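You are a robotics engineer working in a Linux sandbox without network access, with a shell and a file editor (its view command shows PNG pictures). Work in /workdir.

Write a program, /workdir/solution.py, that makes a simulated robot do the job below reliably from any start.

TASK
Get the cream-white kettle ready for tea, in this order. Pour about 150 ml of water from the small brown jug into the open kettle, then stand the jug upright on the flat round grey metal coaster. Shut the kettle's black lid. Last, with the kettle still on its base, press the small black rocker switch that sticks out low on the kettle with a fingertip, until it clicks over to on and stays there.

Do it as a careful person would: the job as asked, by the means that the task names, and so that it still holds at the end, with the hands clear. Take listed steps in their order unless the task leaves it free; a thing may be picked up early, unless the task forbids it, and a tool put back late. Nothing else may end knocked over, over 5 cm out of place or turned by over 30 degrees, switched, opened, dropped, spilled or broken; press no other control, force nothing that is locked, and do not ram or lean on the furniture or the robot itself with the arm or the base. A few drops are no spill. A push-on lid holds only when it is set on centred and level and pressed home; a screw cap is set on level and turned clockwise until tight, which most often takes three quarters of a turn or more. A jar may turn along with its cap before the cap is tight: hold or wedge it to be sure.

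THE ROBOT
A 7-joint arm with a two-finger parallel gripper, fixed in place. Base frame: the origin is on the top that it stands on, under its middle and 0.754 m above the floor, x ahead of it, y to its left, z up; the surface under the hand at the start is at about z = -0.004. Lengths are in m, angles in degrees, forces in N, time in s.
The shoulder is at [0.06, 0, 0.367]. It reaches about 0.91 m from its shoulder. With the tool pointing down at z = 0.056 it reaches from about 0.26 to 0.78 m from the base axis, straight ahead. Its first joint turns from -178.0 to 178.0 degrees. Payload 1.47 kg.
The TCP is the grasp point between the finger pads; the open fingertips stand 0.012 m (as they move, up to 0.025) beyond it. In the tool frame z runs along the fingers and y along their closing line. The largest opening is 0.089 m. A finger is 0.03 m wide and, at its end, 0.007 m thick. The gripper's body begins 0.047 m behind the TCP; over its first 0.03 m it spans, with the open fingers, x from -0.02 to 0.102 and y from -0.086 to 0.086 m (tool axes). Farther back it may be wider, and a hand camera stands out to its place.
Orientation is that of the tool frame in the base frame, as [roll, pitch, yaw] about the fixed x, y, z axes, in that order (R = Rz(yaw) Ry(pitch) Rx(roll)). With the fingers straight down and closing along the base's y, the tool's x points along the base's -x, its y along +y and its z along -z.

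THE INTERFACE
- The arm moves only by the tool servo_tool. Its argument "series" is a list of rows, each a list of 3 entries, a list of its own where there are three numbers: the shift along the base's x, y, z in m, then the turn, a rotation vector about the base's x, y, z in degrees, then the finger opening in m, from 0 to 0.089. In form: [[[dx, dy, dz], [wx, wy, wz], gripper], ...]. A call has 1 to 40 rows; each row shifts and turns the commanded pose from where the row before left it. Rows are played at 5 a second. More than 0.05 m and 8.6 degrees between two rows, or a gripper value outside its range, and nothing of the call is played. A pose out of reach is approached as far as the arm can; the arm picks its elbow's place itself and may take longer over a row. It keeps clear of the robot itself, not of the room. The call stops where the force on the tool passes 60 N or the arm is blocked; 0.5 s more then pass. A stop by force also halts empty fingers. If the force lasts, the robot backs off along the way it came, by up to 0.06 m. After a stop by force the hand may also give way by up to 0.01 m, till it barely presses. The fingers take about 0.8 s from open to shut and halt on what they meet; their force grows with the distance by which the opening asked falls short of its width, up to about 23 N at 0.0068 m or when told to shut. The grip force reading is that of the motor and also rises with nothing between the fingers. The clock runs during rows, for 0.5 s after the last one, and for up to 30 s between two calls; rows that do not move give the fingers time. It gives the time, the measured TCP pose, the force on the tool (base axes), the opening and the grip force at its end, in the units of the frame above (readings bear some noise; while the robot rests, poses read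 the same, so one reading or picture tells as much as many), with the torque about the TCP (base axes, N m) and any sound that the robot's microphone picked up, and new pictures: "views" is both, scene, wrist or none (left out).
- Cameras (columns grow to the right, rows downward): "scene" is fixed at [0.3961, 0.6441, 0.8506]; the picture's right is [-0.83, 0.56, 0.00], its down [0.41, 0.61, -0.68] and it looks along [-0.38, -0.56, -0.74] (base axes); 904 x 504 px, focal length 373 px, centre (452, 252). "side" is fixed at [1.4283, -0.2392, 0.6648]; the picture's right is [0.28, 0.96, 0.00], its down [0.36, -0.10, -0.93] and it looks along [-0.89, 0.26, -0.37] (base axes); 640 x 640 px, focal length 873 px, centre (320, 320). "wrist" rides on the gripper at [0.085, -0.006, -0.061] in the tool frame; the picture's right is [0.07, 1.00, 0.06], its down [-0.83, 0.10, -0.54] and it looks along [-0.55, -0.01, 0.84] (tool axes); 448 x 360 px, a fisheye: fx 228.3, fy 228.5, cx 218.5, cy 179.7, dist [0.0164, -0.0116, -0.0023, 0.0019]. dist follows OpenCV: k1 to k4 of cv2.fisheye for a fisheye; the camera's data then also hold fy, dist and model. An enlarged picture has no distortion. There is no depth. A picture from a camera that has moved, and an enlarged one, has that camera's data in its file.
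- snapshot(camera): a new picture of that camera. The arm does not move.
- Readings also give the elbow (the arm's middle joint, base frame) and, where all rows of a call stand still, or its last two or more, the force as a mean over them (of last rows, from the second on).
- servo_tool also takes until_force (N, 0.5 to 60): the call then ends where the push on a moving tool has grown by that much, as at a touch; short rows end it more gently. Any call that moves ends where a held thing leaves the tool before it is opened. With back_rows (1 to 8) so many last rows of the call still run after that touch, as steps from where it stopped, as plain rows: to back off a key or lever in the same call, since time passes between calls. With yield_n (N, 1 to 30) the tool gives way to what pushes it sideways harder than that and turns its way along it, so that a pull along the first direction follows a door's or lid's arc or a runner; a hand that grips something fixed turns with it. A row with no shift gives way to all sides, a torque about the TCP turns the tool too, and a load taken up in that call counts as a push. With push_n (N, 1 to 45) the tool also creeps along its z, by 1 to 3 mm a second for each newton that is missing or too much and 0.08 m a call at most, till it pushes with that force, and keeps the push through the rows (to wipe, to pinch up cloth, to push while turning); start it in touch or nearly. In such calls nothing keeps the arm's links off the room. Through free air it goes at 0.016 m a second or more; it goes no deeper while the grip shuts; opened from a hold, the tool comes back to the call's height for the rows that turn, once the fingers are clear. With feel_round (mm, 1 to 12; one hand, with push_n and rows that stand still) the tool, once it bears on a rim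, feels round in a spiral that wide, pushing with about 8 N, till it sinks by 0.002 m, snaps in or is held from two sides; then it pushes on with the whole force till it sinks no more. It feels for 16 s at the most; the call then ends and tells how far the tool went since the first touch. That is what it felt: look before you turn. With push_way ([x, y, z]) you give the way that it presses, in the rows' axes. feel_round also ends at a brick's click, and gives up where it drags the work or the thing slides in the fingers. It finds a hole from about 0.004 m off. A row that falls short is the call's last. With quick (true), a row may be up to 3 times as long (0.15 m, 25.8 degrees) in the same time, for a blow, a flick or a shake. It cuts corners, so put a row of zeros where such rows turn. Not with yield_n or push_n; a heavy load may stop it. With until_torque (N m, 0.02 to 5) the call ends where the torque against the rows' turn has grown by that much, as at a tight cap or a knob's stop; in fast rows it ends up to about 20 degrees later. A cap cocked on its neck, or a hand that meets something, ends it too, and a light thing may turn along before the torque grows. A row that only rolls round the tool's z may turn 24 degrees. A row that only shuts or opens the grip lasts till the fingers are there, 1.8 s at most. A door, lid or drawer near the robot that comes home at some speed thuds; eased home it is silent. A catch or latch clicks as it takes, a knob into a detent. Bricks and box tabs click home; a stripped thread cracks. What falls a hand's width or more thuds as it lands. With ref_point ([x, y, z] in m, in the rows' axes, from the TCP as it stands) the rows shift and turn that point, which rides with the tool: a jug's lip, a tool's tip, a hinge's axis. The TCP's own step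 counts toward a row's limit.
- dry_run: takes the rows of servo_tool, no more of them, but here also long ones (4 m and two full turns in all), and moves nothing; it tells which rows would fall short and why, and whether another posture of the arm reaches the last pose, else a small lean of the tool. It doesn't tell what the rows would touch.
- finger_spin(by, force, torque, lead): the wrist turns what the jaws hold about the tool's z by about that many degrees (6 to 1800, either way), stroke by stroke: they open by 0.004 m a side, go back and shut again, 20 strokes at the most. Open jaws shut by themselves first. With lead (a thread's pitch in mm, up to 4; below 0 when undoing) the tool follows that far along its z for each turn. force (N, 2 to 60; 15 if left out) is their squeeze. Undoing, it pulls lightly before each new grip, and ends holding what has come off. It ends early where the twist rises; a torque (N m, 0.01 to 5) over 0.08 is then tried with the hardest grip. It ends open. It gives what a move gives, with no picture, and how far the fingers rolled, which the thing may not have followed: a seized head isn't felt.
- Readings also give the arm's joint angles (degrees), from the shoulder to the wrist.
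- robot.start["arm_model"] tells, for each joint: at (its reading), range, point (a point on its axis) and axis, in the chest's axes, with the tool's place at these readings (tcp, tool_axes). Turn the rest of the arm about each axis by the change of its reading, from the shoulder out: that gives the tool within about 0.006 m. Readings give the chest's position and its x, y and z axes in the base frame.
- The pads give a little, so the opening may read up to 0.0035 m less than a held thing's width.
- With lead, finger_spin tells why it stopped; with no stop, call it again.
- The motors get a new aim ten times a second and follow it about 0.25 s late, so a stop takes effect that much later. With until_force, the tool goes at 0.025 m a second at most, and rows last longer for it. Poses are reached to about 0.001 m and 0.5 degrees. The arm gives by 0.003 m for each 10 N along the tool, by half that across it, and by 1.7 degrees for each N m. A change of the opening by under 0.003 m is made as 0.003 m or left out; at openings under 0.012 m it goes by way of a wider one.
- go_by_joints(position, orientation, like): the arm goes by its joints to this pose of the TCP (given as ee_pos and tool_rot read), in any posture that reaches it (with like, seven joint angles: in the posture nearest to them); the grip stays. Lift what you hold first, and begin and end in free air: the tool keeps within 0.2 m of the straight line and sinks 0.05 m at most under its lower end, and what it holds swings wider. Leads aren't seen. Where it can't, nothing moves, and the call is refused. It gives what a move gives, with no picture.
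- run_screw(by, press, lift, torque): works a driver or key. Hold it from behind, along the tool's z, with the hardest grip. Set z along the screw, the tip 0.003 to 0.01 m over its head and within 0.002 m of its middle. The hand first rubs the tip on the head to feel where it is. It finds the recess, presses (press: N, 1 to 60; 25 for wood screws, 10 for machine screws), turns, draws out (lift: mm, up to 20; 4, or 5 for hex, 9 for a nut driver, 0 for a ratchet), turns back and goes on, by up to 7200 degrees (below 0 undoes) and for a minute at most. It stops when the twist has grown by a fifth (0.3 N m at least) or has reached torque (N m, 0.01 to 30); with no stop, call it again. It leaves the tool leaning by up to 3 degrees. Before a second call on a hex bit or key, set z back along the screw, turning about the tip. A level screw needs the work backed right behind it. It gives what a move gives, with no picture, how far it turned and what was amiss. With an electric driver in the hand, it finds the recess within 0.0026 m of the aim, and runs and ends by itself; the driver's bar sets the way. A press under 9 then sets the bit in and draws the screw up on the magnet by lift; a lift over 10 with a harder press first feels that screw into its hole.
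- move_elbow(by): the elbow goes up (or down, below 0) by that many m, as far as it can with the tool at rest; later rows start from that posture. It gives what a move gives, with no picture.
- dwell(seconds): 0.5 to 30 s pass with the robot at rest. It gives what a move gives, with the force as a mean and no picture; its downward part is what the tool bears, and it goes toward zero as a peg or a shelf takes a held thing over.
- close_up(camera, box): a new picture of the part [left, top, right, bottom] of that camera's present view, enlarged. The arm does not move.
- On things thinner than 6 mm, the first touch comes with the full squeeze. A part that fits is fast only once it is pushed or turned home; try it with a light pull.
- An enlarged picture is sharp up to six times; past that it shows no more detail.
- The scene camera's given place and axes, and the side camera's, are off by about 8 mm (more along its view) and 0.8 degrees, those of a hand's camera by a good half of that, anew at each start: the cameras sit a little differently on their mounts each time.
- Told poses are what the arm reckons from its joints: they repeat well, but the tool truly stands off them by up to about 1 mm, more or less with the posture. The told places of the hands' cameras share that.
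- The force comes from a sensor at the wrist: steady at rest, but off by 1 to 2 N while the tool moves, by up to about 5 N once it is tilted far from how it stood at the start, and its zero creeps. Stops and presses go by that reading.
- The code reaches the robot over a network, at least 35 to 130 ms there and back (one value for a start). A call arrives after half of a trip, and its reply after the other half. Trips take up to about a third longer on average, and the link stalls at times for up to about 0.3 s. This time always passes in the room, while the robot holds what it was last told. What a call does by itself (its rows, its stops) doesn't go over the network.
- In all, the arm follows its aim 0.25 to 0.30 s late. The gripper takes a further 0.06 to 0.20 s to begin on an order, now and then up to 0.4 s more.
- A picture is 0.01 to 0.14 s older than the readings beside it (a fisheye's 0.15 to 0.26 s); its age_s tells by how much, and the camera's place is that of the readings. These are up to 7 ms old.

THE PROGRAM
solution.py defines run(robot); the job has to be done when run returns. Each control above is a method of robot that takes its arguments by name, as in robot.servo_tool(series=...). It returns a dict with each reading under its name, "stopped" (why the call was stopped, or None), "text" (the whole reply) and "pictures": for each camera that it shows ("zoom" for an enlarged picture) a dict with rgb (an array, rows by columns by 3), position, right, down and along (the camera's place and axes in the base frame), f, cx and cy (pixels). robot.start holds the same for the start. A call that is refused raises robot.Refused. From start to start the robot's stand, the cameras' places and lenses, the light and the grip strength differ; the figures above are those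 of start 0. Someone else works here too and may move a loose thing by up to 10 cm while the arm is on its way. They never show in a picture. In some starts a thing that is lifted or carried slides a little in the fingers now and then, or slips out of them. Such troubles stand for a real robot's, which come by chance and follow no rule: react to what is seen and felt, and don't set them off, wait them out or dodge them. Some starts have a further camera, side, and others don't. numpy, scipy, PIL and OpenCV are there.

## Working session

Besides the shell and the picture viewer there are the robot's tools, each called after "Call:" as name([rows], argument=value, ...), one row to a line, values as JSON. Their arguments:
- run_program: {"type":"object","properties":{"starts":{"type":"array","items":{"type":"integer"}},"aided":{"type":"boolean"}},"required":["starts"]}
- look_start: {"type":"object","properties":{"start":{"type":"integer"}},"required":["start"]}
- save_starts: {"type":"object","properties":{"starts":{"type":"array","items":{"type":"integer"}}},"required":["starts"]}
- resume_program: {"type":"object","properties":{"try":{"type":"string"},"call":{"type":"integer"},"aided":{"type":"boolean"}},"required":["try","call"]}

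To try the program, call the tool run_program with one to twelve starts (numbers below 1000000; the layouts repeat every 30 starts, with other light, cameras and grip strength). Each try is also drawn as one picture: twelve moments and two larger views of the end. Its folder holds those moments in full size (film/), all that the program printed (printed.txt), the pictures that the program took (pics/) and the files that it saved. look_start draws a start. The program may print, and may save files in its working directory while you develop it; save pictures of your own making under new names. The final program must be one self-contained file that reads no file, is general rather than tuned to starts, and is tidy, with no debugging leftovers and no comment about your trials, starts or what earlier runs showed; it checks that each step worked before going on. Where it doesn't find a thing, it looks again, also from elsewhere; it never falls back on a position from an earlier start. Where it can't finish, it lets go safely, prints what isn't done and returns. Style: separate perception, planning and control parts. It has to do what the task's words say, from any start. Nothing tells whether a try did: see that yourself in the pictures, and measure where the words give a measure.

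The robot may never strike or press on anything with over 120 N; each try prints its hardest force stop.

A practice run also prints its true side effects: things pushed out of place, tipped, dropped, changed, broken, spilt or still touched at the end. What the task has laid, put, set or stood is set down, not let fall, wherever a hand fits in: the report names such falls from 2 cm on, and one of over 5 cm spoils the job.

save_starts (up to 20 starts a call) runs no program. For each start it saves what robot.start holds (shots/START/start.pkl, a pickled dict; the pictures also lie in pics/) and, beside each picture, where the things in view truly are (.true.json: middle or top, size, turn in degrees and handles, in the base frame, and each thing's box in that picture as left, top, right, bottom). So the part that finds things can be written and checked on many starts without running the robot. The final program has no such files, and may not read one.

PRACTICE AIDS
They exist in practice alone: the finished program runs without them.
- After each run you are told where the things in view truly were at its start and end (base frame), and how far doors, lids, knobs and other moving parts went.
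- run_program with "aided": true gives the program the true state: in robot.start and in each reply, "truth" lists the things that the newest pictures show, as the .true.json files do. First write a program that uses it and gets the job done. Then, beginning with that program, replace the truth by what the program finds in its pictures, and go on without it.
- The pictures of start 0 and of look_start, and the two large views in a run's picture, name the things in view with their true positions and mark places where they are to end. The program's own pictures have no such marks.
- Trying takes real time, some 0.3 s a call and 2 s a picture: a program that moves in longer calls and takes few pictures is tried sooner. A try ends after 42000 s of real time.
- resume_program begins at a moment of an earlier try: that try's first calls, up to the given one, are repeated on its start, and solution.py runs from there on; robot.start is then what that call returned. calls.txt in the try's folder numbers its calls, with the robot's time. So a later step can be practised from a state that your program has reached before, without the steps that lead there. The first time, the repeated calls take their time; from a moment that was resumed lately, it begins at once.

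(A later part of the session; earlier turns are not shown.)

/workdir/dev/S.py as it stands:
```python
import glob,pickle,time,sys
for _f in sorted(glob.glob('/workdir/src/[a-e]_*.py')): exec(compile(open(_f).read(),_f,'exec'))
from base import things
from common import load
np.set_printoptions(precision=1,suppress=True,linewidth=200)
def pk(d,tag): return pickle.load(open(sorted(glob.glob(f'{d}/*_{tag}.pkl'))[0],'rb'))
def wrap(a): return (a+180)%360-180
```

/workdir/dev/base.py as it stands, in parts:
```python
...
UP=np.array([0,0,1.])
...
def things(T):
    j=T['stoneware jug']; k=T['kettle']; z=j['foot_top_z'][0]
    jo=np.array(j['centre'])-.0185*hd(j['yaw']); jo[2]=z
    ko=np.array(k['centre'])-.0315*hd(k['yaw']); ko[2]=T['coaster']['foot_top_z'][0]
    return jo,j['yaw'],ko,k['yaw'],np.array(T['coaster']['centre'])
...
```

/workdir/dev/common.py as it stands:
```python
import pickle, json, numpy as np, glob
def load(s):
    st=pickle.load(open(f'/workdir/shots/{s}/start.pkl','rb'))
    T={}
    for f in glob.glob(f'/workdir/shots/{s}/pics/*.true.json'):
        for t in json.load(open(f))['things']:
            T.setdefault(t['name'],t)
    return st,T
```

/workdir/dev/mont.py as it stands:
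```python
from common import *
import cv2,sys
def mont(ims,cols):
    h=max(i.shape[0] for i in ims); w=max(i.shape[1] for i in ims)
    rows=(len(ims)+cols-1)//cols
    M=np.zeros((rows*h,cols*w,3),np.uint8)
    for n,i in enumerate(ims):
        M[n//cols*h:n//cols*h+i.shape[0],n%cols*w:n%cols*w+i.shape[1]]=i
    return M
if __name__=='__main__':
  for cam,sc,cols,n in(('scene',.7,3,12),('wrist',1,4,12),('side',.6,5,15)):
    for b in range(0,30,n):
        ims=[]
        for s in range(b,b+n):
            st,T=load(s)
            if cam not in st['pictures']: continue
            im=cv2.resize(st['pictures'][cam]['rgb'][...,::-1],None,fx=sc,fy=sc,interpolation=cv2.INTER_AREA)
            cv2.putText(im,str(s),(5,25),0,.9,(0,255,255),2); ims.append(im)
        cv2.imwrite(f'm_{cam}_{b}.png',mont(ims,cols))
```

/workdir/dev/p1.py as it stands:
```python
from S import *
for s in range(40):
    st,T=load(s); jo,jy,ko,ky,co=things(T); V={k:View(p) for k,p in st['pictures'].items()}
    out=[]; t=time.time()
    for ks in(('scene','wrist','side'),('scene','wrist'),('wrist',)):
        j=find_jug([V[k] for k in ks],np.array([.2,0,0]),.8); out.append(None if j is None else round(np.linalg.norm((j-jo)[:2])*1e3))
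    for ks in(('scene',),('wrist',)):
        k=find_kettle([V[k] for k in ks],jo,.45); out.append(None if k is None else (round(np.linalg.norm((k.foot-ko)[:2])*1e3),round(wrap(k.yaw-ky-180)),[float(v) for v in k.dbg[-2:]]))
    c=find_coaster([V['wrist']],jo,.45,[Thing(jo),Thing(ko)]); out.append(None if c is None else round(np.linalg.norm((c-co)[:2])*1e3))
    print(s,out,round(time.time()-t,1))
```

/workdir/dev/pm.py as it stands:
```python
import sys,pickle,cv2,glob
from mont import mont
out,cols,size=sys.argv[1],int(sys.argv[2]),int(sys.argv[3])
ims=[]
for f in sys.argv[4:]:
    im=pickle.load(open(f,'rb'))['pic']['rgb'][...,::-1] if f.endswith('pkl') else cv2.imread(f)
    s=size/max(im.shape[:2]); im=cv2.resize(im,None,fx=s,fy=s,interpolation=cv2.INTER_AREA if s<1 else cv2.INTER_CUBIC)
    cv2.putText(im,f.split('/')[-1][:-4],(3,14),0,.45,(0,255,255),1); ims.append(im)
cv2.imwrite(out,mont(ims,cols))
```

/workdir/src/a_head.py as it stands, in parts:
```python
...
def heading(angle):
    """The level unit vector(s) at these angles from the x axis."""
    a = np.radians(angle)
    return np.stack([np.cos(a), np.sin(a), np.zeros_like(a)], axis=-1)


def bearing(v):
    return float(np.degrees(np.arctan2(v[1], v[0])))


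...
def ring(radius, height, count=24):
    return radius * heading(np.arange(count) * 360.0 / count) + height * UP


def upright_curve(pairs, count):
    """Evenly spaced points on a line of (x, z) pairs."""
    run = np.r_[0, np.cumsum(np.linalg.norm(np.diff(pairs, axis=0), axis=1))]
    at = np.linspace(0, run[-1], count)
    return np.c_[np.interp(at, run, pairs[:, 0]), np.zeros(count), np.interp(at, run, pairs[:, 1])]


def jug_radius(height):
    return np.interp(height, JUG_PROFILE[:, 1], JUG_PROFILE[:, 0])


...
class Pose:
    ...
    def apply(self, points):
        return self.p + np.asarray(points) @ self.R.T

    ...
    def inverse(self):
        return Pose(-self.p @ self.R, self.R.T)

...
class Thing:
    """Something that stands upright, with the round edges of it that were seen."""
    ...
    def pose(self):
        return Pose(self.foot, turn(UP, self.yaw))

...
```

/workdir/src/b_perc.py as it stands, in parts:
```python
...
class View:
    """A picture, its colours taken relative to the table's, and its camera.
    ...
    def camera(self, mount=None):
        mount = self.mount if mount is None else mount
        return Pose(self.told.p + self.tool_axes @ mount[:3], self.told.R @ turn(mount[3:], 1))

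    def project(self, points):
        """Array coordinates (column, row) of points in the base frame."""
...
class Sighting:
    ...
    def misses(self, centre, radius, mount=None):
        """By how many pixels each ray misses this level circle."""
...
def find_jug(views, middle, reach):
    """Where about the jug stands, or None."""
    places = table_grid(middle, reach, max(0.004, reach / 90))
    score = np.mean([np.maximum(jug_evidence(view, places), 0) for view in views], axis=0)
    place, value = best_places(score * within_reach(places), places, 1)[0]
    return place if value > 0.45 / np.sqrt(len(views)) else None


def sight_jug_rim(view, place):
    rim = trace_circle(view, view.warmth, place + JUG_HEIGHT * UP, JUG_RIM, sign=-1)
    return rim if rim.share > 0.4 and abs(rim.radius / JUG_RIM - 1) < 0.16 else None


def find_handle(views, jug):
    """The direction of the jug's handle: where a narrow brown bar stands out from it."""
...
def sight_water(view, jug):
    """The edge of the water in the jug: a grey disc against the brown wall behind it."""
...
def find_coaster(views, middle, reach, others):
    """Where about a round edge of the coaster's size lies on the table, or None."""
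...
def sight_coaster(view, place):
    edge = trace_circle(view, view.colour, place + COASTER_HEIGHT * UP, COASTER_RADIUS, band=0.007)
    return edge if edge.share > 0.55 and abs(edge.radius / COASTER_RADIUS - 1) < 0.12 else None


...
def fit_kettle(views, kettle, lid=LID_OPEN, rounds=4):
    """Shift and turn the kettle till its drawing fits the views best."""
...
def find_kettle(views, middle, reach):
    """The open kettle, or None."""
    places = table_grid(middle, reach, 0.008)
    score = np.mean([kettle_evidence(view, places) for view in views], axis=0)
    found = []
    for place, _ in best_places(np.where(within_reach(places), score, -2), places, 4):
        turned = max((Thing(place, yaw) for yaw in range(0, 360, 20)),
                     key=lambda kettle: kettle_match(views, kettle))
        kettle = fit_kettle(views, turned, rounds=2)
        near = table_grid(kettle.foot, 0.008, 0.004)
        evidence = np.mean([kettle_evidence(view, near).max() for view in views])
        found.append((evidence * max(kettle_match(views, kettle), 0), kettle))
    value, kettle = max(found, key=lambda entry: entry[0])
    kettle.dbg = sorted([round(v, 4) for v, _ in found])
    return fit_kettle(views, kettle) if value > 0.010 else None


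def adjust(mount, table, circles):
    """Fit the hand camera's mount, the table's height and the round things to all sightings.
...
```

```bash
cd /workdir && python3 - <<'E'
s=open('src/b_perc.py').read()
s=s.replace("    kettle.dbg = sorted([round(v, 4) for v, _ in found])\n","    DBG[:] = sorted([round(v, 4) for v, _ in found])\n")
open('src/b_perc.py','w').write(s)
s=open('dev/S.py').read()
open('dev/S.py','w').write("DBG=[]\n"+s)
s=open('dev/p1.py').read()
s=s.replace("k.dbg[-2:]","DBG[-2:]")
open('dev/p1.py','w').write(s)
E
cd dev && time python3 p1.py
```

```text
0 [17, 17, 26, (15, -2, [0.0228, 0.0376]), (6, -1, [0.0264, 0.0326]), 8] 0.8
1 [11, 11, 753, (3, -3, [0.0111, 0.0474]), (8, -2, [0.0149, 0.0319]), 10] 0.7
2 [14, 22, 358, (31, 1, [0.0232, 0.0324]), (348, -80, [0.0205, 0.0232]), 3] 0.7
3 [7, 5, 5, (3, 1, [0.0237, 0.0387]), (398, -96, [0.0153, 0.0154]), 5] 0.7
4 [9, 9, 9, (11, -4, [0.0134, 0.0344]), (365, -156, [0.0188, 0.0189]), 9] 0.7
5 [10, 4, 4, (7, 0, [0.0185, 0.044]), (361, -130, [0.0277, 0.0289]), 7] 0.7
6 [24, 21, 12, (20, -2, [0.0334, 0.0483]), (346, -138, [0.0264, 0.0268]), 7] 0.7
7 [10, 10, 17, (6, 0, [0.0389, 0.0676]), (7, -1, [0.0246, 0.0363]), 15] 0.7
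8 [12, 12, 6, (22, -4, [0.0153, 0.0495]), (10, -2, [0.0119, 0.0376]), 10] 0.7
9 [14, 14, 799, (10, -2, [0.0201, 0.0254]), (375, 170, [0.0248, 0.0256]), 10] 0.7
10 [9, 27, 17, (16, -1, [0.0171, 0.0425]), (376, -165, [0.0235, 0.0256]), 7] 0.6
11 [8, 18, 26, (11, -2, [0.0108, 0.0226]), (12, 0, [0.0256, 0.0279]), 14] 0.7
12 [14, 14, 6, (13, -5, [0.0224, 0.0375]), (358, -119, [0.0218, 0.0224]), 5] 0.7
13 [5, 5, 344, (7, -2, [0.0172, 0.0437]), (4, 2, [0.0258, 0.03]), 2] 0.7
14 [4, 11, 29, (11, -3, [0.014, 0.0417]), (14, -2, [0.0174, 0.0267]), 15] 0.7
15 [9, 9, 30, (8, 0, [0.0274, 0.0415]), (13, 0, [0.0168, 0.0288]), 15] 0.7
16 [10, 16, 5, (20, -1, [0.0444, 0.0622]), (5, -2, [0.0182, 0.0367]), 8] 0.7
17 [5, 5, 12, (12, 0, [0.0813, 0.0977]), (3, -1, [0.018, 0.0226]), 375] 0.7
18 [23, 23, 13, (19, -2, [0.0135, 0.0664]), (360, 178, [0.0205, 0.0265]), 5] 0.7
19 [6, 6, 6, (6, 1, [0.0288, 0.0394]), (3, -1, [0.0169, 0.0326]), 1] 0.7
20 [9, 9, 9, (7, -4, [0.0129, 0.043]), (8, 0, [0.0134, 0.0203]), 5] 0.7
21 [52, 34, 15, (23, -2, [0.0149, 0.0374]), (363, -152, [0.0198, 0.0201]), 12] 0.7
22 [4, 4, 4, (7, -3, [0.0131, 0.0519]), (2, -1, [0.0236, 0.0271]), 6] 0.7
23 [1, 1, 405, (13, -1, [0.0108, 0.0396]), (346, -130, [0.0188, 0.0201]), 3] 0.7
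24 [28, 21, 9, (23, -2, [0.019, 0.0415]), (6, -2, [0.0214, 0.0222]), 9] 0.6
25 [19, 19, 30, (15, -4, [0.0238, 0.0362]), (3, -2, [0.0192, 0.032]), 387] 0.7
26 [10, 10, 17, (22, -3, [0.0101, 0.0591]), (348, -150, [0.0225, 0.0266]), 8] 0.7
27 [9, 15, 15, (5, -2, [0.0318, 0.0388]), (332, -142, [0.0188, 0.0198]), 7] 0.7
28 [10, 10, 681, (11, 0, [0.0538, 0.0931]), (389, -35, [0.0199, 0.0199]), 10] 0.7
29 [2, 2, 11, (7, -1, [0.0362, 0.0746]), (378, -57, [0.02, 0.0204]), 3] 0.7
30 [2, 8, 8, (8, -2, [0.0114, 0.0506]), (337, -139, [0.0273, 0.0278]), 7] 0.7
31 [3, 3, 699, (6, -1, [0.063, 0.0631]), (5, -1, [0.0211, 0.0226]), 5] 0.7
32 [4, 8, 14, (10, 0, [0.0155, 0.0334]), (418, 170, [0.017, 0.0199]), 16] 0.7
33 [6, 14, 744, (17, -1, [0.0162, 0.0413]), (8, -1, [0.0164, 0.0289]), 7] 0.7
34 [7, 7, 7, (17, -2, [0.0232, 0.0715]), (13, -2, [0.0212, 0.0339]), 14] 0.7
35 [9, 9, 16, (5, -1, [0.0258, 0.0348]), (358, -126, [0.0284, 0.0287]), 0] 0.7
36 [17, 17, 17, (26, -2, [0.0295, 0.0369]), (346, -134, [0.0221, 0.0238]), 2] 0.7
37 [2, 2, 16, (3, -1, [0.013, 0.0359]), (2, 0, [0.0179, 0.0246]), 3] 0.7
38 [25, 23, 18, (9, -1, [0.0389, 0.058]), (4, 0, [0.027, 0.0291]), 4] 0.7
39 [14, 14, 6, (14, -2, [0.014, 0.0441]), (3, -2, [0.0234, 0.0376]), 3] 0.7
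real	0m29.444s
user	0m27.277s
sys	0m1.761s
```

```bash
cd /workdir && python3 dev/pm.py dev/v.png 4 448 runs/007_start0/{00,01,02,03,04,05,06,07,08,09,10,11}_*.pkl && ls runs/007_start0
```

```text
00_survey.pkl
01_kettle.pkl
02_coaster.pkl
03_jug0.pkl
04_jug1.pkl
05_jug2.pkl
06_pre.pkl
07_at.pkl
08_shut.pkl
09_lift.pkl
10_up.pkl
11_t0.pkl
12_t42.pkl
13_u42.pkl
14_u0.pkl
15_c1.pkl
16_c2.pkl
17_c3.pkl
18_post.pkl
19_post1.pkl
20_post2.pkl
21_lid0.pkl
22_lid75.pkl
23_lid65.pkl
24_lid55.pkl
25_lid45.pkl
26_lidd.pkl
27_lidq.pkl
28_sw0.pkl
29_sw1.pkl
30_sw3.pkl
calls.txt
film
film.png
log.pk
pics
printed.txt
solution.py
```

View /workdir/dev/v.png

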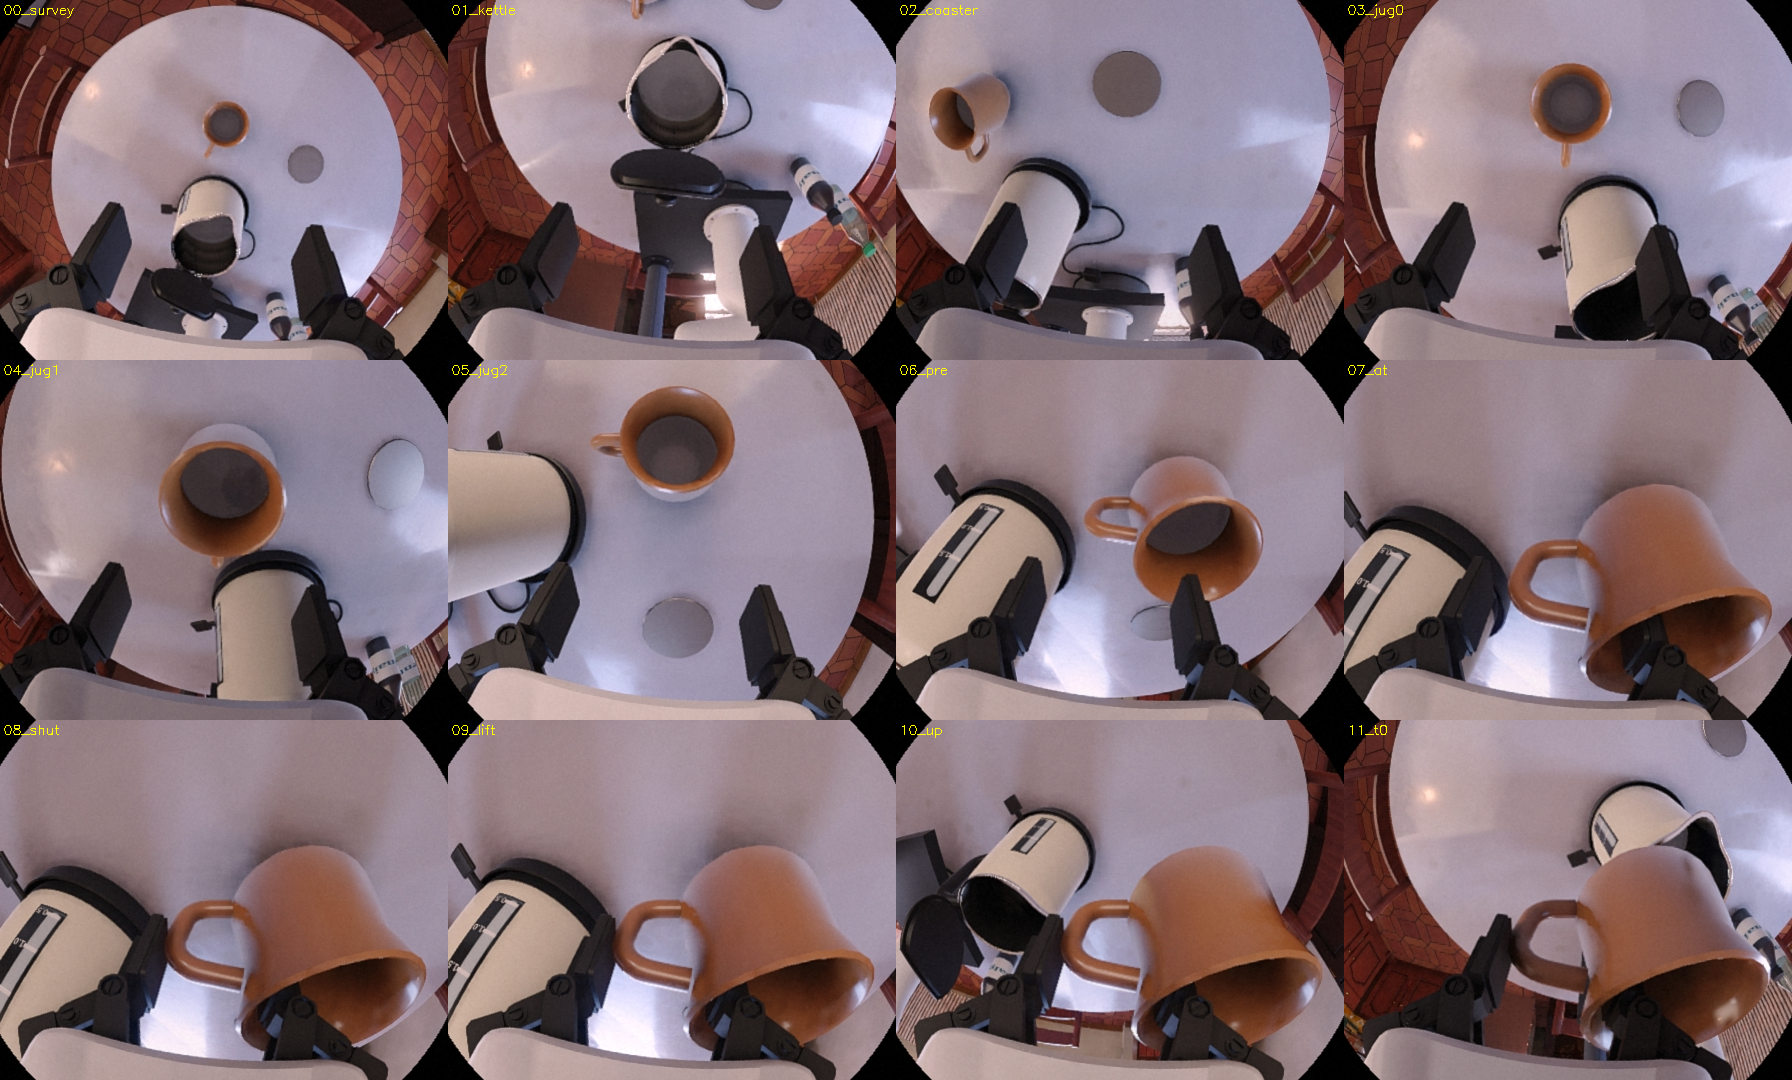

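```bash
cd /workdir/dev && cat > p2.py <<'E'
from S import *
for d in sorted(glob.glob('/workdir/runs/007_*')):
    st,log=pickle.load(open(d+'/log.pk','rb'))
    mount=np.zeros(6); t=time.time()
    def V(tag):
        x=pk(d,tag); return View(x['pic'],x['R'],mount)
    jo,jy,ko,ky,co=things(pk(d,'pre')['truth'])
    sc=View(st['pictures']['scene']); w0=View(st['pictures']['wrist'],Rotation.from_euler('xyz',st['tool_rot'],degrees=True).as_matrix(),mount)
    j=find_jug([sc,w0],np.array([.2,0,0]),.8)
    sv=V('survey')
    j=find_jug([sv],j,.2); k=find_kettle([sv,sc],j,.42); dbg=list(DBG)
    kv=V('kettle'); k=fit_kettle([sv,kv],k)
    jug=Thing(j)
    c=find_coaster([sv],j,.42,[jug,k]); cst=Thing(c); table=0
    sh=[]
    views=[]
    for tag in('survey','coaster','jug0','jug1','jug2','pre'):
        v=V(tag); views.append(v)
        r=sight_jug_rim(v,jug.foot); e=sight_coaster(v,cst.foot)
        sh.append((r and round(r.share,2),e and round(e.share,2)))
        if r: jug.sightings.append(r)
        if e: cst.sightings.append(e)
        table=adjust(mount,table,[(jug,0,JUG_RIM,JUG_HEIGHT),(cst,0,COASTER_RADIUS,COASTER_HEIGHT)])
    jug.yaw=find_handle([views[0],views[2],views[4],views[5]],jug)
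    k.foot[2]=table; k=fit_kettle([sv,kv],k)
    print(d[-8:],'jug',(jug.foot-jo)*1e3,round(wrap(jug.yaw-jy),1),round(jug.size,3),'co',(cst.foot-co)[:2]*1e3,round(cst.size,3),'k',(k.foot-ko)*1e3,round(wrap(k.yaw-ky-180),1),np.array(dbg)*1e3,'m',mount[:3]*1e3,mount[3:],round(time.time()-t,1))
    print('   ',sh,[round(float(np.sqrt(np.mean(s.misses(jug.at(UP*JUG_HEIGHT),JUG_RIM*jug.size)**2))),2) for s in jug.sightings],[round(float(np.sqrt(np.mean(s.misses(cst.at(UP*.004),.05*cst.size)**2))),2) for s in cst.sightings])
E
python3 p2.py
```

```text
7_start0 jug [-0.5  1.9 -3. ] -0.5 0.999 co [1.1 0.2] 0.998 k [-3.  -1.5 -3. ] 0.6 [ 3.5  4.9 12.3 24.6] m [ 1.1  7.9 -2.7] [-0.7 -0.1 -0.8] 0.7
    [(0.97, 1.0), (0.81, 1.0), (0.88, 0.88), (0.81, 0.67), (0.85, 0.9), (0.81, None)] [0.54, 0.55, 0.49, 0.51, 0.46, 0.4] [0.31, 0.24, 0.38, 0.84, 0.44]
7_start1 jug [0.6 0.6 0.3] 0.0 0.997 co [ 0.9 -3.1] 0.999 k [ 1.1 -0.8  0.3] 0.4 [ 9.  16.5 16.7 38.9] m [-0.9 -4.4 -0.8] [ 0.4 -0.2 -0.4] 0.6
    [(0.93, 1.0), (0.85, 1.0), (0.92, 0.62), (0.75, 0.64), (0.83, 0.76), (0.75, None)] [0.3, 0.84, 1.4, 0.68, 0.53, 0.77] [0.38, 0.4, 0.93, 1.06, 0.77]
_start11 jug [-1.6 -0.7 -3. ] 0.0 0.995 co [-0.6 -0.1] 0.994 k [-1.2 -0.6 -3. ] -2.2 [12.1 12.1 12.2 23.2] m [3.1 4.8 1.3] [0.  0.6 0.8] 0.7
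    [(0.9, 1.0), (0.81, 1.0), (0.88, 0.88), (0.83, 0.82), (0.83, 0.78), (0.76, None)] [0.38, 0.43, 0.61, 0.55, 0.56, 0.71] [0.42, 0.43, 0.61, 0.92, 0.55]
7_start2 jug [-0.9 -0.2  3.9] -0.5 0.994 co [ 1.2 -3.1] 0.995 k [ 0.4 -3.2  3.9] -3.0 [17.1 18.5 18.5 27.6] m [-0.7  3.7 -5.1] [ 0.3 -0.2 -0.2] 0.7
    [(0.92, 0.99), (0.74, 1.0), (0.92, 0.85), (0.81, 0.72), (0.86, 0.69), (0.67, 0.74)] [0.43, 0.88, 0.73, 0.52, 0.5, 0.58] [0.35, 0.34, 0.57, 1.0, 0.63, 0.48]
_start26 jug [-0.5  0.8  1.3] 0.0 0.999 co [3.4 0.7] 0.989 k [4.1 1.3 1.3] -0.2 [ 6.5  8.5  8.5 30.4] m [ 3.1  4.1 -3.5] [ 0.3  0.2 -0.4] 0.7
    [(0.9, 0.97), (0.88, 1.0), (0.86, 0.64), (0.78, 0.78), (0.83, 0.74), (0.78, None)] [0.4, 1.1, 1.25, 0.42, 0.81, 0.78] [0.57, 0.39, 0.5, 0.75, 0.47]
7_start6 jug [-0.6  0.5 -1. ] -1.0 0.993 co [-0.5  0.8] 0.999 k [-2. -1. -1.] -0.1 [ 1.   4.6  4.6 23.9] m [ 2.3  3.7 -4.7] [ 0.3 -0.1  0. ] 0.7
    [(0.85, 1.0), (0.89, 1.0), (0.81, 0.96), (0.81, 0.94), (0.85, 0.94), (0.88, None)] [0.51, 0.71, 0.6, 0.5, 0.33, 0.52] [0.25, 0.46, 0.5, 0.52, 0.4]
7_start8 jug [-0.2  0.  -3.7] -1.0 1.0 co [ 0.9 -1.5] 0.996 k [-4.5  0.7 -3.7] 0.1 [ 8.3 11.6 12.7 39.1] m [-8.4 -1.5 14.2] [ 0.3  0.4 -0.2] 0.6
    [(0.9, 0.99), (0.9, 1.0), (0.86, 0.86), (0.82, 0.83), (0.88, 0.82), (0.68, None)] [0.41, 0.51, 0.72, 0.45, 0.42, 0.63] [0.5, 0.33, 0.48, 0.89, 0.67]
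7_start9 jug [-2.2  0.4 -0.9] -1.0 0.994 co [-1.2  0.3] 0.994 k [-1.9 -1.  -0.9] -0.4 [ 7.4  8.   9.5 25.5] m [-7.4 -1.2  0.6] [0.1 0.  0.4] 0.6
    [(0.83, 1.0), (0.76, 1.0), (0.83, 0.97), (0.83, 0.83), (0.83, 0.94), (0.85, 0.58)] [0.56, 1.21, 1.14, 0.63, 0.38, 0.49] [0.44, 0.31, 0.85, 0.89, 0.48, 0.63]
```

```bash
cd /workdir/dev && cat > p3.py <<'E'
from S import *
W={0:(74.5,.99,1.12),1:(72.3,.78,.87),2:(81.9,1.92,2.10),6:(73.2,.79,1.13),8:(83.4,1.62,1.81),9:(74.9,1.29,1.5),11:(75.7,1.62,1.76),26:(82.4,1.4,1.57)}
def vol(h):
    z=np.linspace(.005,h,100); return np.trapezoid(np.pi*(jug_radius(z)-JUG_WALL)**2,z)*1e6
def level(views,jug):
    S=[];one=[]
    for v in views:
        r=sight_jug_rim(v,jug.foot)
        if not r: continue
        x=least_squares(lambda x:r.misses(jug.at(UP*JUG_HEIGHT)+[x[0],x[1],0],JUG_RIM*jug.size+x[2]),[0,0,0]).x
        j=replace(jug,foot=jug.foot+[x[0],x[1],0])
        w=sight_water(v,j)
        if not w: continue
        S.append((j,w))
        h=least_squares(lambda h:w.misses(j.at(UP*h[0]),jug_radius(h[0])-JUG_WALL),[w.centre[2]-j.foot[2]],loss='soft_l1',f_scale=.5).x[0]; one.append(h*1e3)
    f=least_squares(lambda x:np.concatenate([w.misses(j.at(UP*x[0]),x[1]) for j,w in S]),[.05,.04],loss='soft_l1',f_scale=.5)
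    return np.array(one),f.x*1e3,round((jug_radius(f.x[0])-f.x[1])*1e3,1),round(float(np.std(f.fun)),2)
for d in sorted(glob.glob('/workdir/runs/007_*')):
    mount=np.zeros(6)
    def V(tag):
        x=pk(d,tag); return View(x['pic'],x['R'],mount)
    jo,jy,ko,ky,co=things(pk(d,'pre')['truth'])
    jug=Thing(jo);cst=Thing(co*[1,1,0]);table=0; views=[]
    for tag in('survey','coaster','jug0','jug1','jug2','pre'):
        v=V(tag); views.append(v)
        r=sight_jug_rim(v,jug.foot); e=sight_coaster(v,cst.foot)
        if r: jug.sightings.append(r)
        if e: cst.sightings.append(e)
        table=adjust(mount,table,[(jug,0,JUG_RIM,JUG_HEIGHT),(cst,0,COASTER_RADIUS,COASTER_HEIGHT)])
    a=level(views[2:],jug)
    j2=things(pk(d,'post1')['truth'])[0]; j2[2]=table+.004
    b=level([V(t) for t in('post','post1','post2')],Thing(j2,size=jug.size))
    s=int(d.split('start')[1])
    print(s,a,b,round(vol(a[1][0]/1e3)),round(vol(b[1][0]/1e3)),round(vol(a[1][0]/1e3)-vol(b[1][0]/1e3)),W[s])
E
python3 p3.py; cd ..; python3 dev/pm.py dev/v.png 4 448 runs/007_start{1,8}/{03,04,05,06,17,18,19,20}_*.pkl
```

```text
0 (array([86. , 49.9, 48.1, 49.2]), array([51.6, 41.8]), np.float64(3.9), 0.79) (array([28.8, 28.6, 27.9]), array([30.2, 43.3]), np.float64(4.6), 0.38) 257 124 133 (74.5, 0.99, 1.12)
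1 (array([86.6, 46.4, 48.4, 46.6]), array([46.8, 43.5]), np.float64(3.1), 0.57) (array([30. , 30. , 28.8]), array([31.5, 43.7]), np.float64(4.7), 0.56) 229 132 96 (72.3, 0.78, 0.87)
11 (array([29.4, 54.4, 53.7, 53.4]), array([54.6, 41.7]), np.float64(3.4), 0.62) (array([25.1, 24.9, 25. ]), array([25.5, 42.4]), np.float64(3.4), 0.29) 274 95 179 (75.7, 1.62, 1.76)
2 (array([86. , 50.4, 49.1, 50.1]), array([52.2, 41.7]), np.float64(3.9), 0.91) (array([17.3, 16.9, 14.8]), array([20.1, 37.8]), np.float64(5.8), 0.43) 260 66 194 (81.9, 1.92, 2.1)
26 (array([86. , 50.9, 52.2, 50.3]), array([51.2, 42.5]), np.float64(3.3), 0.7) (array([17. , 17.3, 16.8]), array([16.8, 39.3]), np.float64(2.8), 0.34) 255 50 205 (82.4, 1.4, 1.57)
6 (array([27.2, 48.3, 46.2, 48.7]), array([51.3, 41.6]), np.float64(4.1), 0.74) (array([28.7, 28.5, 27.8]), array([30.2, 43.2]), np.float64(4.6), 0.4) 256 124 131 (73.2, 0.79, 1.13)
8 (array([85.1, 51.9, 52.1, 50.7]), array([51.3, 42.6]), np.float64(3.1), 0.48) (array([87.6, 16.3, 15.4]), array([102.3,  20.2]), np.float64(22.8), 9.53) 255 502 -246 (83.4, 1.62, 1.81)
9 (array([86. , 55.6, 53.8, 53.2]), array([54. , 42.1]), np.float64(3.1), 0.57) (array([26.6, 26.5, 26.2]), array([27.5, 42.7]), np.float64(3.9), 0.33) 271 107 164 (74.9, 1.29, 1.5)
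```

View /workdir/dev/v.png

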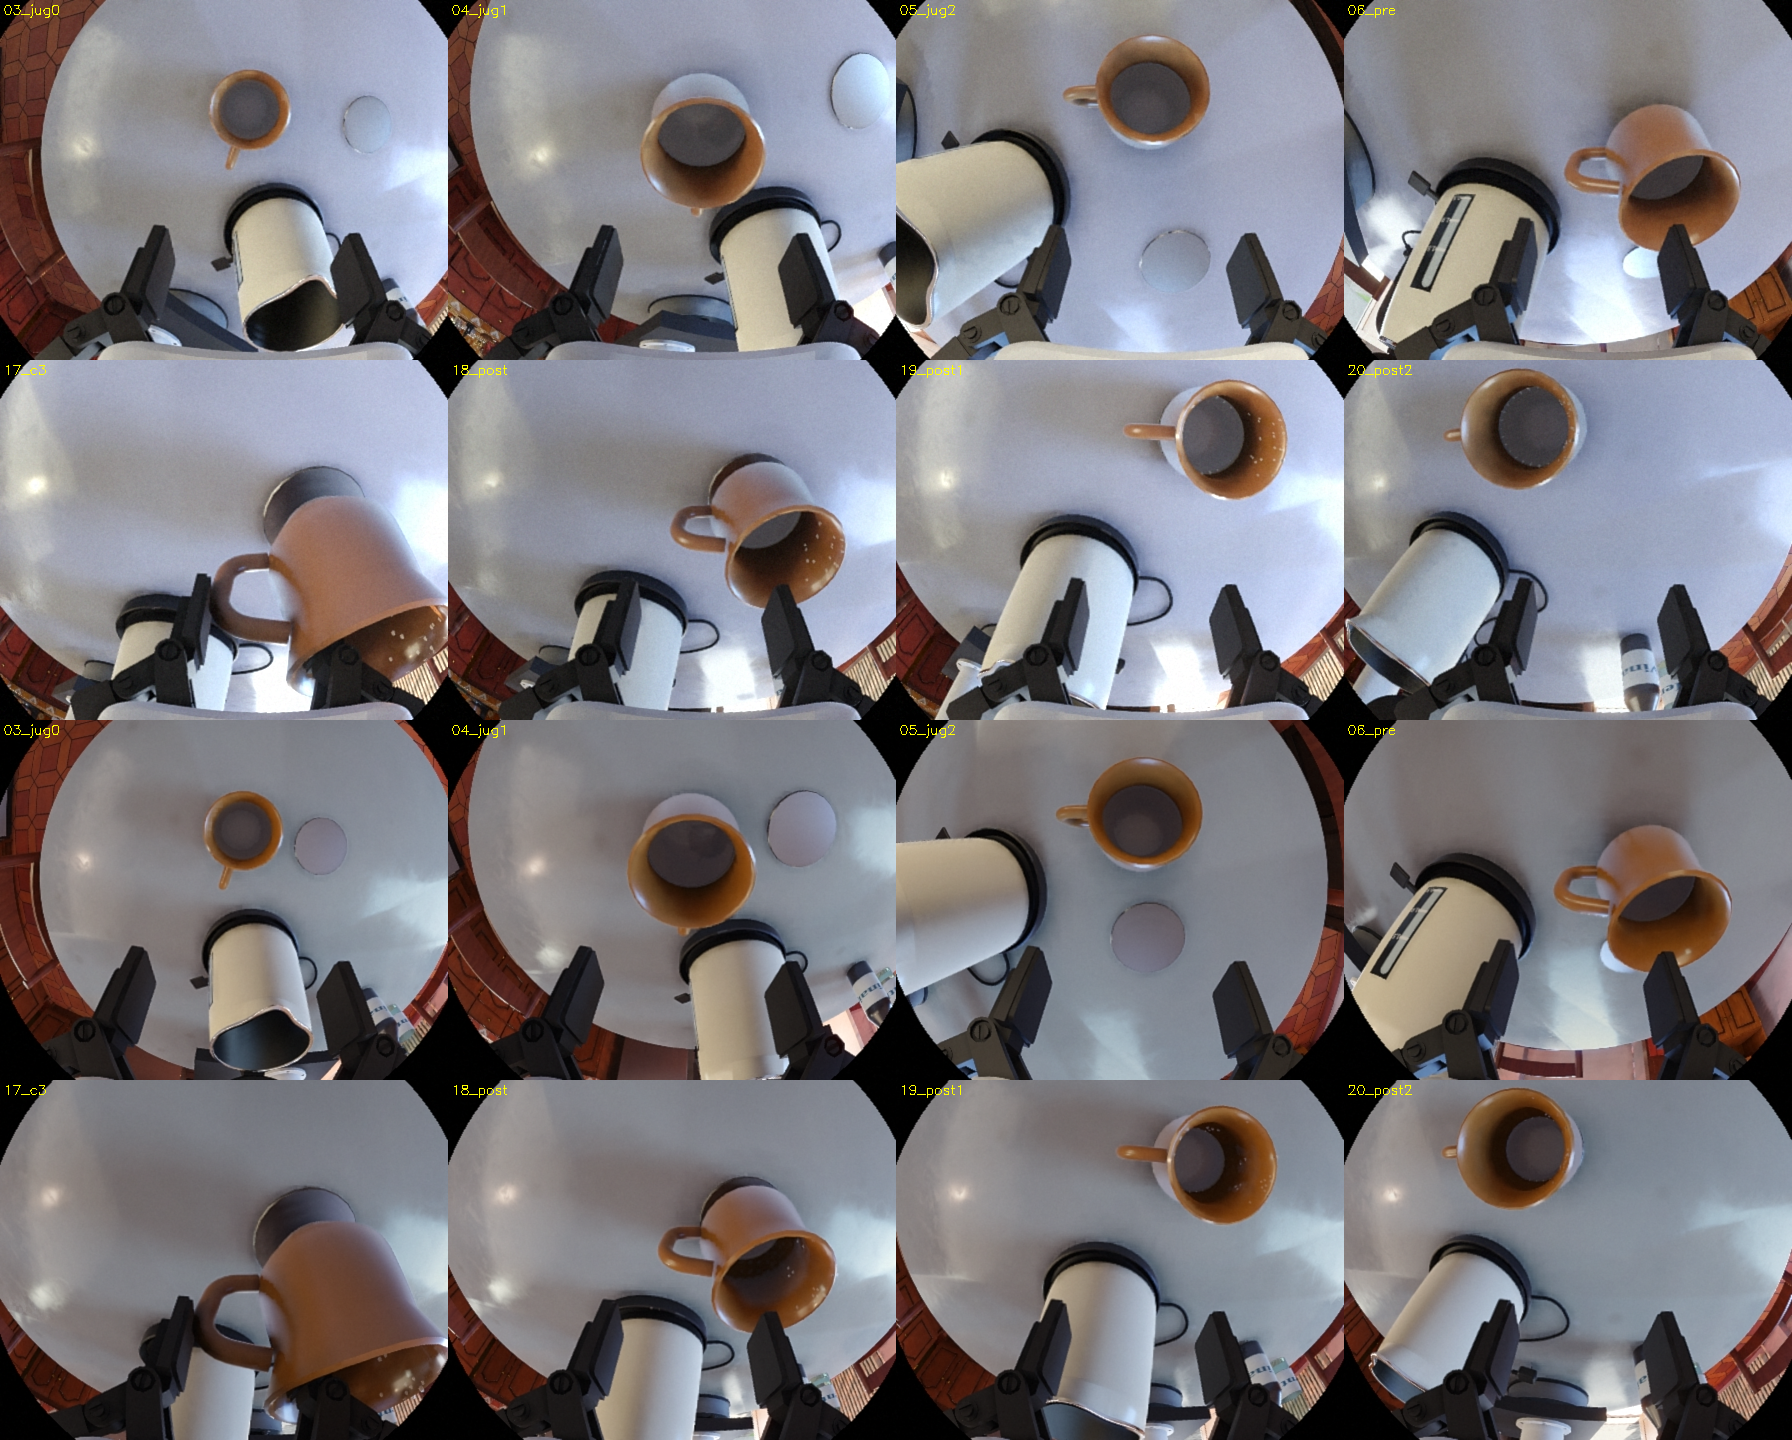

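```bash
cd /workdir/dev && cat >> S.py <<'E'
def calib(d):
    mount=np.zeros(6)
    def V(tag):
        x=pk(d,tag); return View(x['pic'],x['R'],mount)
    jo,jy,ko,ky,co=things(pk(d,'pre')['truth'])
    jug=Thing(jo,jy);cst=Thing(co*[1,1,0]);table=0
    for tag in('survey','coaster','jug0','jug1','jug2','pre'):
        v=V(tag)
        r=sight_jug_rim(v,jug.foot); e=sight_coaster(v,cst.foot)
        if r: jug.sightings.append(r)
        if e: cst.sightings.append(e)
        table=adjust(mount,table,[(jug,0,JUG_RIM,JUG_HEIGHT),(cst,0,COASTER_RADIUS,COASTER_HEIGHT)])
    return V,jug,cst
def dots(im,v,P,col,s):
    for u in (v.project(P)+.5)*s-.5: cv2.circle(im,tuple(np.round(u*16).astype(int)),20,col,-1,cv2.LINE_AA,4)
def big(v,s): return cv2.resize(v.picture['rgb'][...,::-1],None,fx=s,fy=s,interpolation=cv2.INTER_CUBIC)
E
cat > p4.py <<'E'
from S import *
from mont import mont
from scipy.interpolate import CubicSpline,PchipInterpolator
prof=PchipInterpolator([0,.017,.038,.062,.088,.111],[.035,.0435,.048,.044,.0395,.045])
def sil(eye):
    z=np.linspace(.002,.106,105); r=prof(z); s=prof(z,1)
    c=(r-s*(z-eye[2]))/np.hypot(*eye[:2]); ok=abs(c)<1
    a=bearing(eye)+np.outer([-1,1],np.degrees(np.arccos(c[ok])))
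    return (heading(a)*r[ok,None]+UP*z[ok,None]).reshape(-1,3)
ims=[]
for d in sorted(glob.glob('/workdir/runs/007_*'))[:2]:
    V,jug,c=calib(d)
    for tag,s in(('at',3),('pre',4),('coaster',6)):
        v=V(tag); im=big(v,s); eye=jug.pose.inverse().apply(v.camera().p)
        dots(im,v,jug.at(sil(eye)[::2]),(0,255,0),s); dots(im,v,jug.at(ring(.045,.111,40)),(255,255,0),s); dots(im,v,jug.at(upright_curve(JUG_HANDLE,20)),(255,0,0),s)
        u=(v.project(jug.at([0.01,0,.07]))*s).astype(int)
        im=cv2.copyMakeBorder(im,400,400,400,400,0); ims.append(cv2.resize(im[u[1]:u[1]+800,u[0]:u[0]+800],(640,640),interpolation=cv2.INTER_AREA))
cv2.imwrite('v.png',mont(ims,3))
st,T=load(0); np.set_printoptions(precision=3); print(st['arm_model'], st.keys())
print(sorted(set(str(load(s)[1]['kettle lid']['now']) for s in range(40))))
E
python3 p4.py; grep -ril "dry" ../runs/*/printed.txt ../runs/*/calls.txt
```

```text
{'at': [-39.95, -26.36, 8.03, 106.74, 3.59, 99.29, 148.0], 'range': [[-175.0, 175.0], [-116.0, 118.0], [-175.0, 175.0], [-3.0, 181.0], [-175.0, 175.0], [-95.0, 178.0], [-175.0, 175.0]], 'point': [[0.06, 0.0, 0.0], [0.06, 0.0, 0.0], [-0.0397, 0.0835, 0.2626], [0.0007, 0.0592, 0.2857], [0.2787, -0.1097, 0.4178], [0.2787, -0.1097, 0.4178], [0.3432, -0.1503, 0.3209]], 'axis': [[0.0, 0.0, 1.0], [0.6421, 0.7667, 0.0], [-0.3404, 0.2851, 0.896], [0.5398, 0.8395, -0.0621], [0.8354, -0.525, 0.1629], [0.5322, 0.8466, -0.0002], [0.0011, -0.001, -1.0]], 'slides': [False, False, False, False, False, False, False], 'tcp': [0.3433, -0.1504, 0.1711], 'tool_axes': [[-1.0, 0.0027, -0.0012], [0.0027, 1.0, -0.001], [0.0011, -0.001, -1.0]]} dict_keys(['stopped', 'text', 'clock', 'ee_pos', 'tool_rot', 'contact_force', 'ft_torque', 'gripper_width', 'finger_force', 'joint angles', 'elbow',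 'chest position', 'chest axes', 'pictures', 'arm_model'])
['81.7', '81.8', '81.9', '82.0']
```

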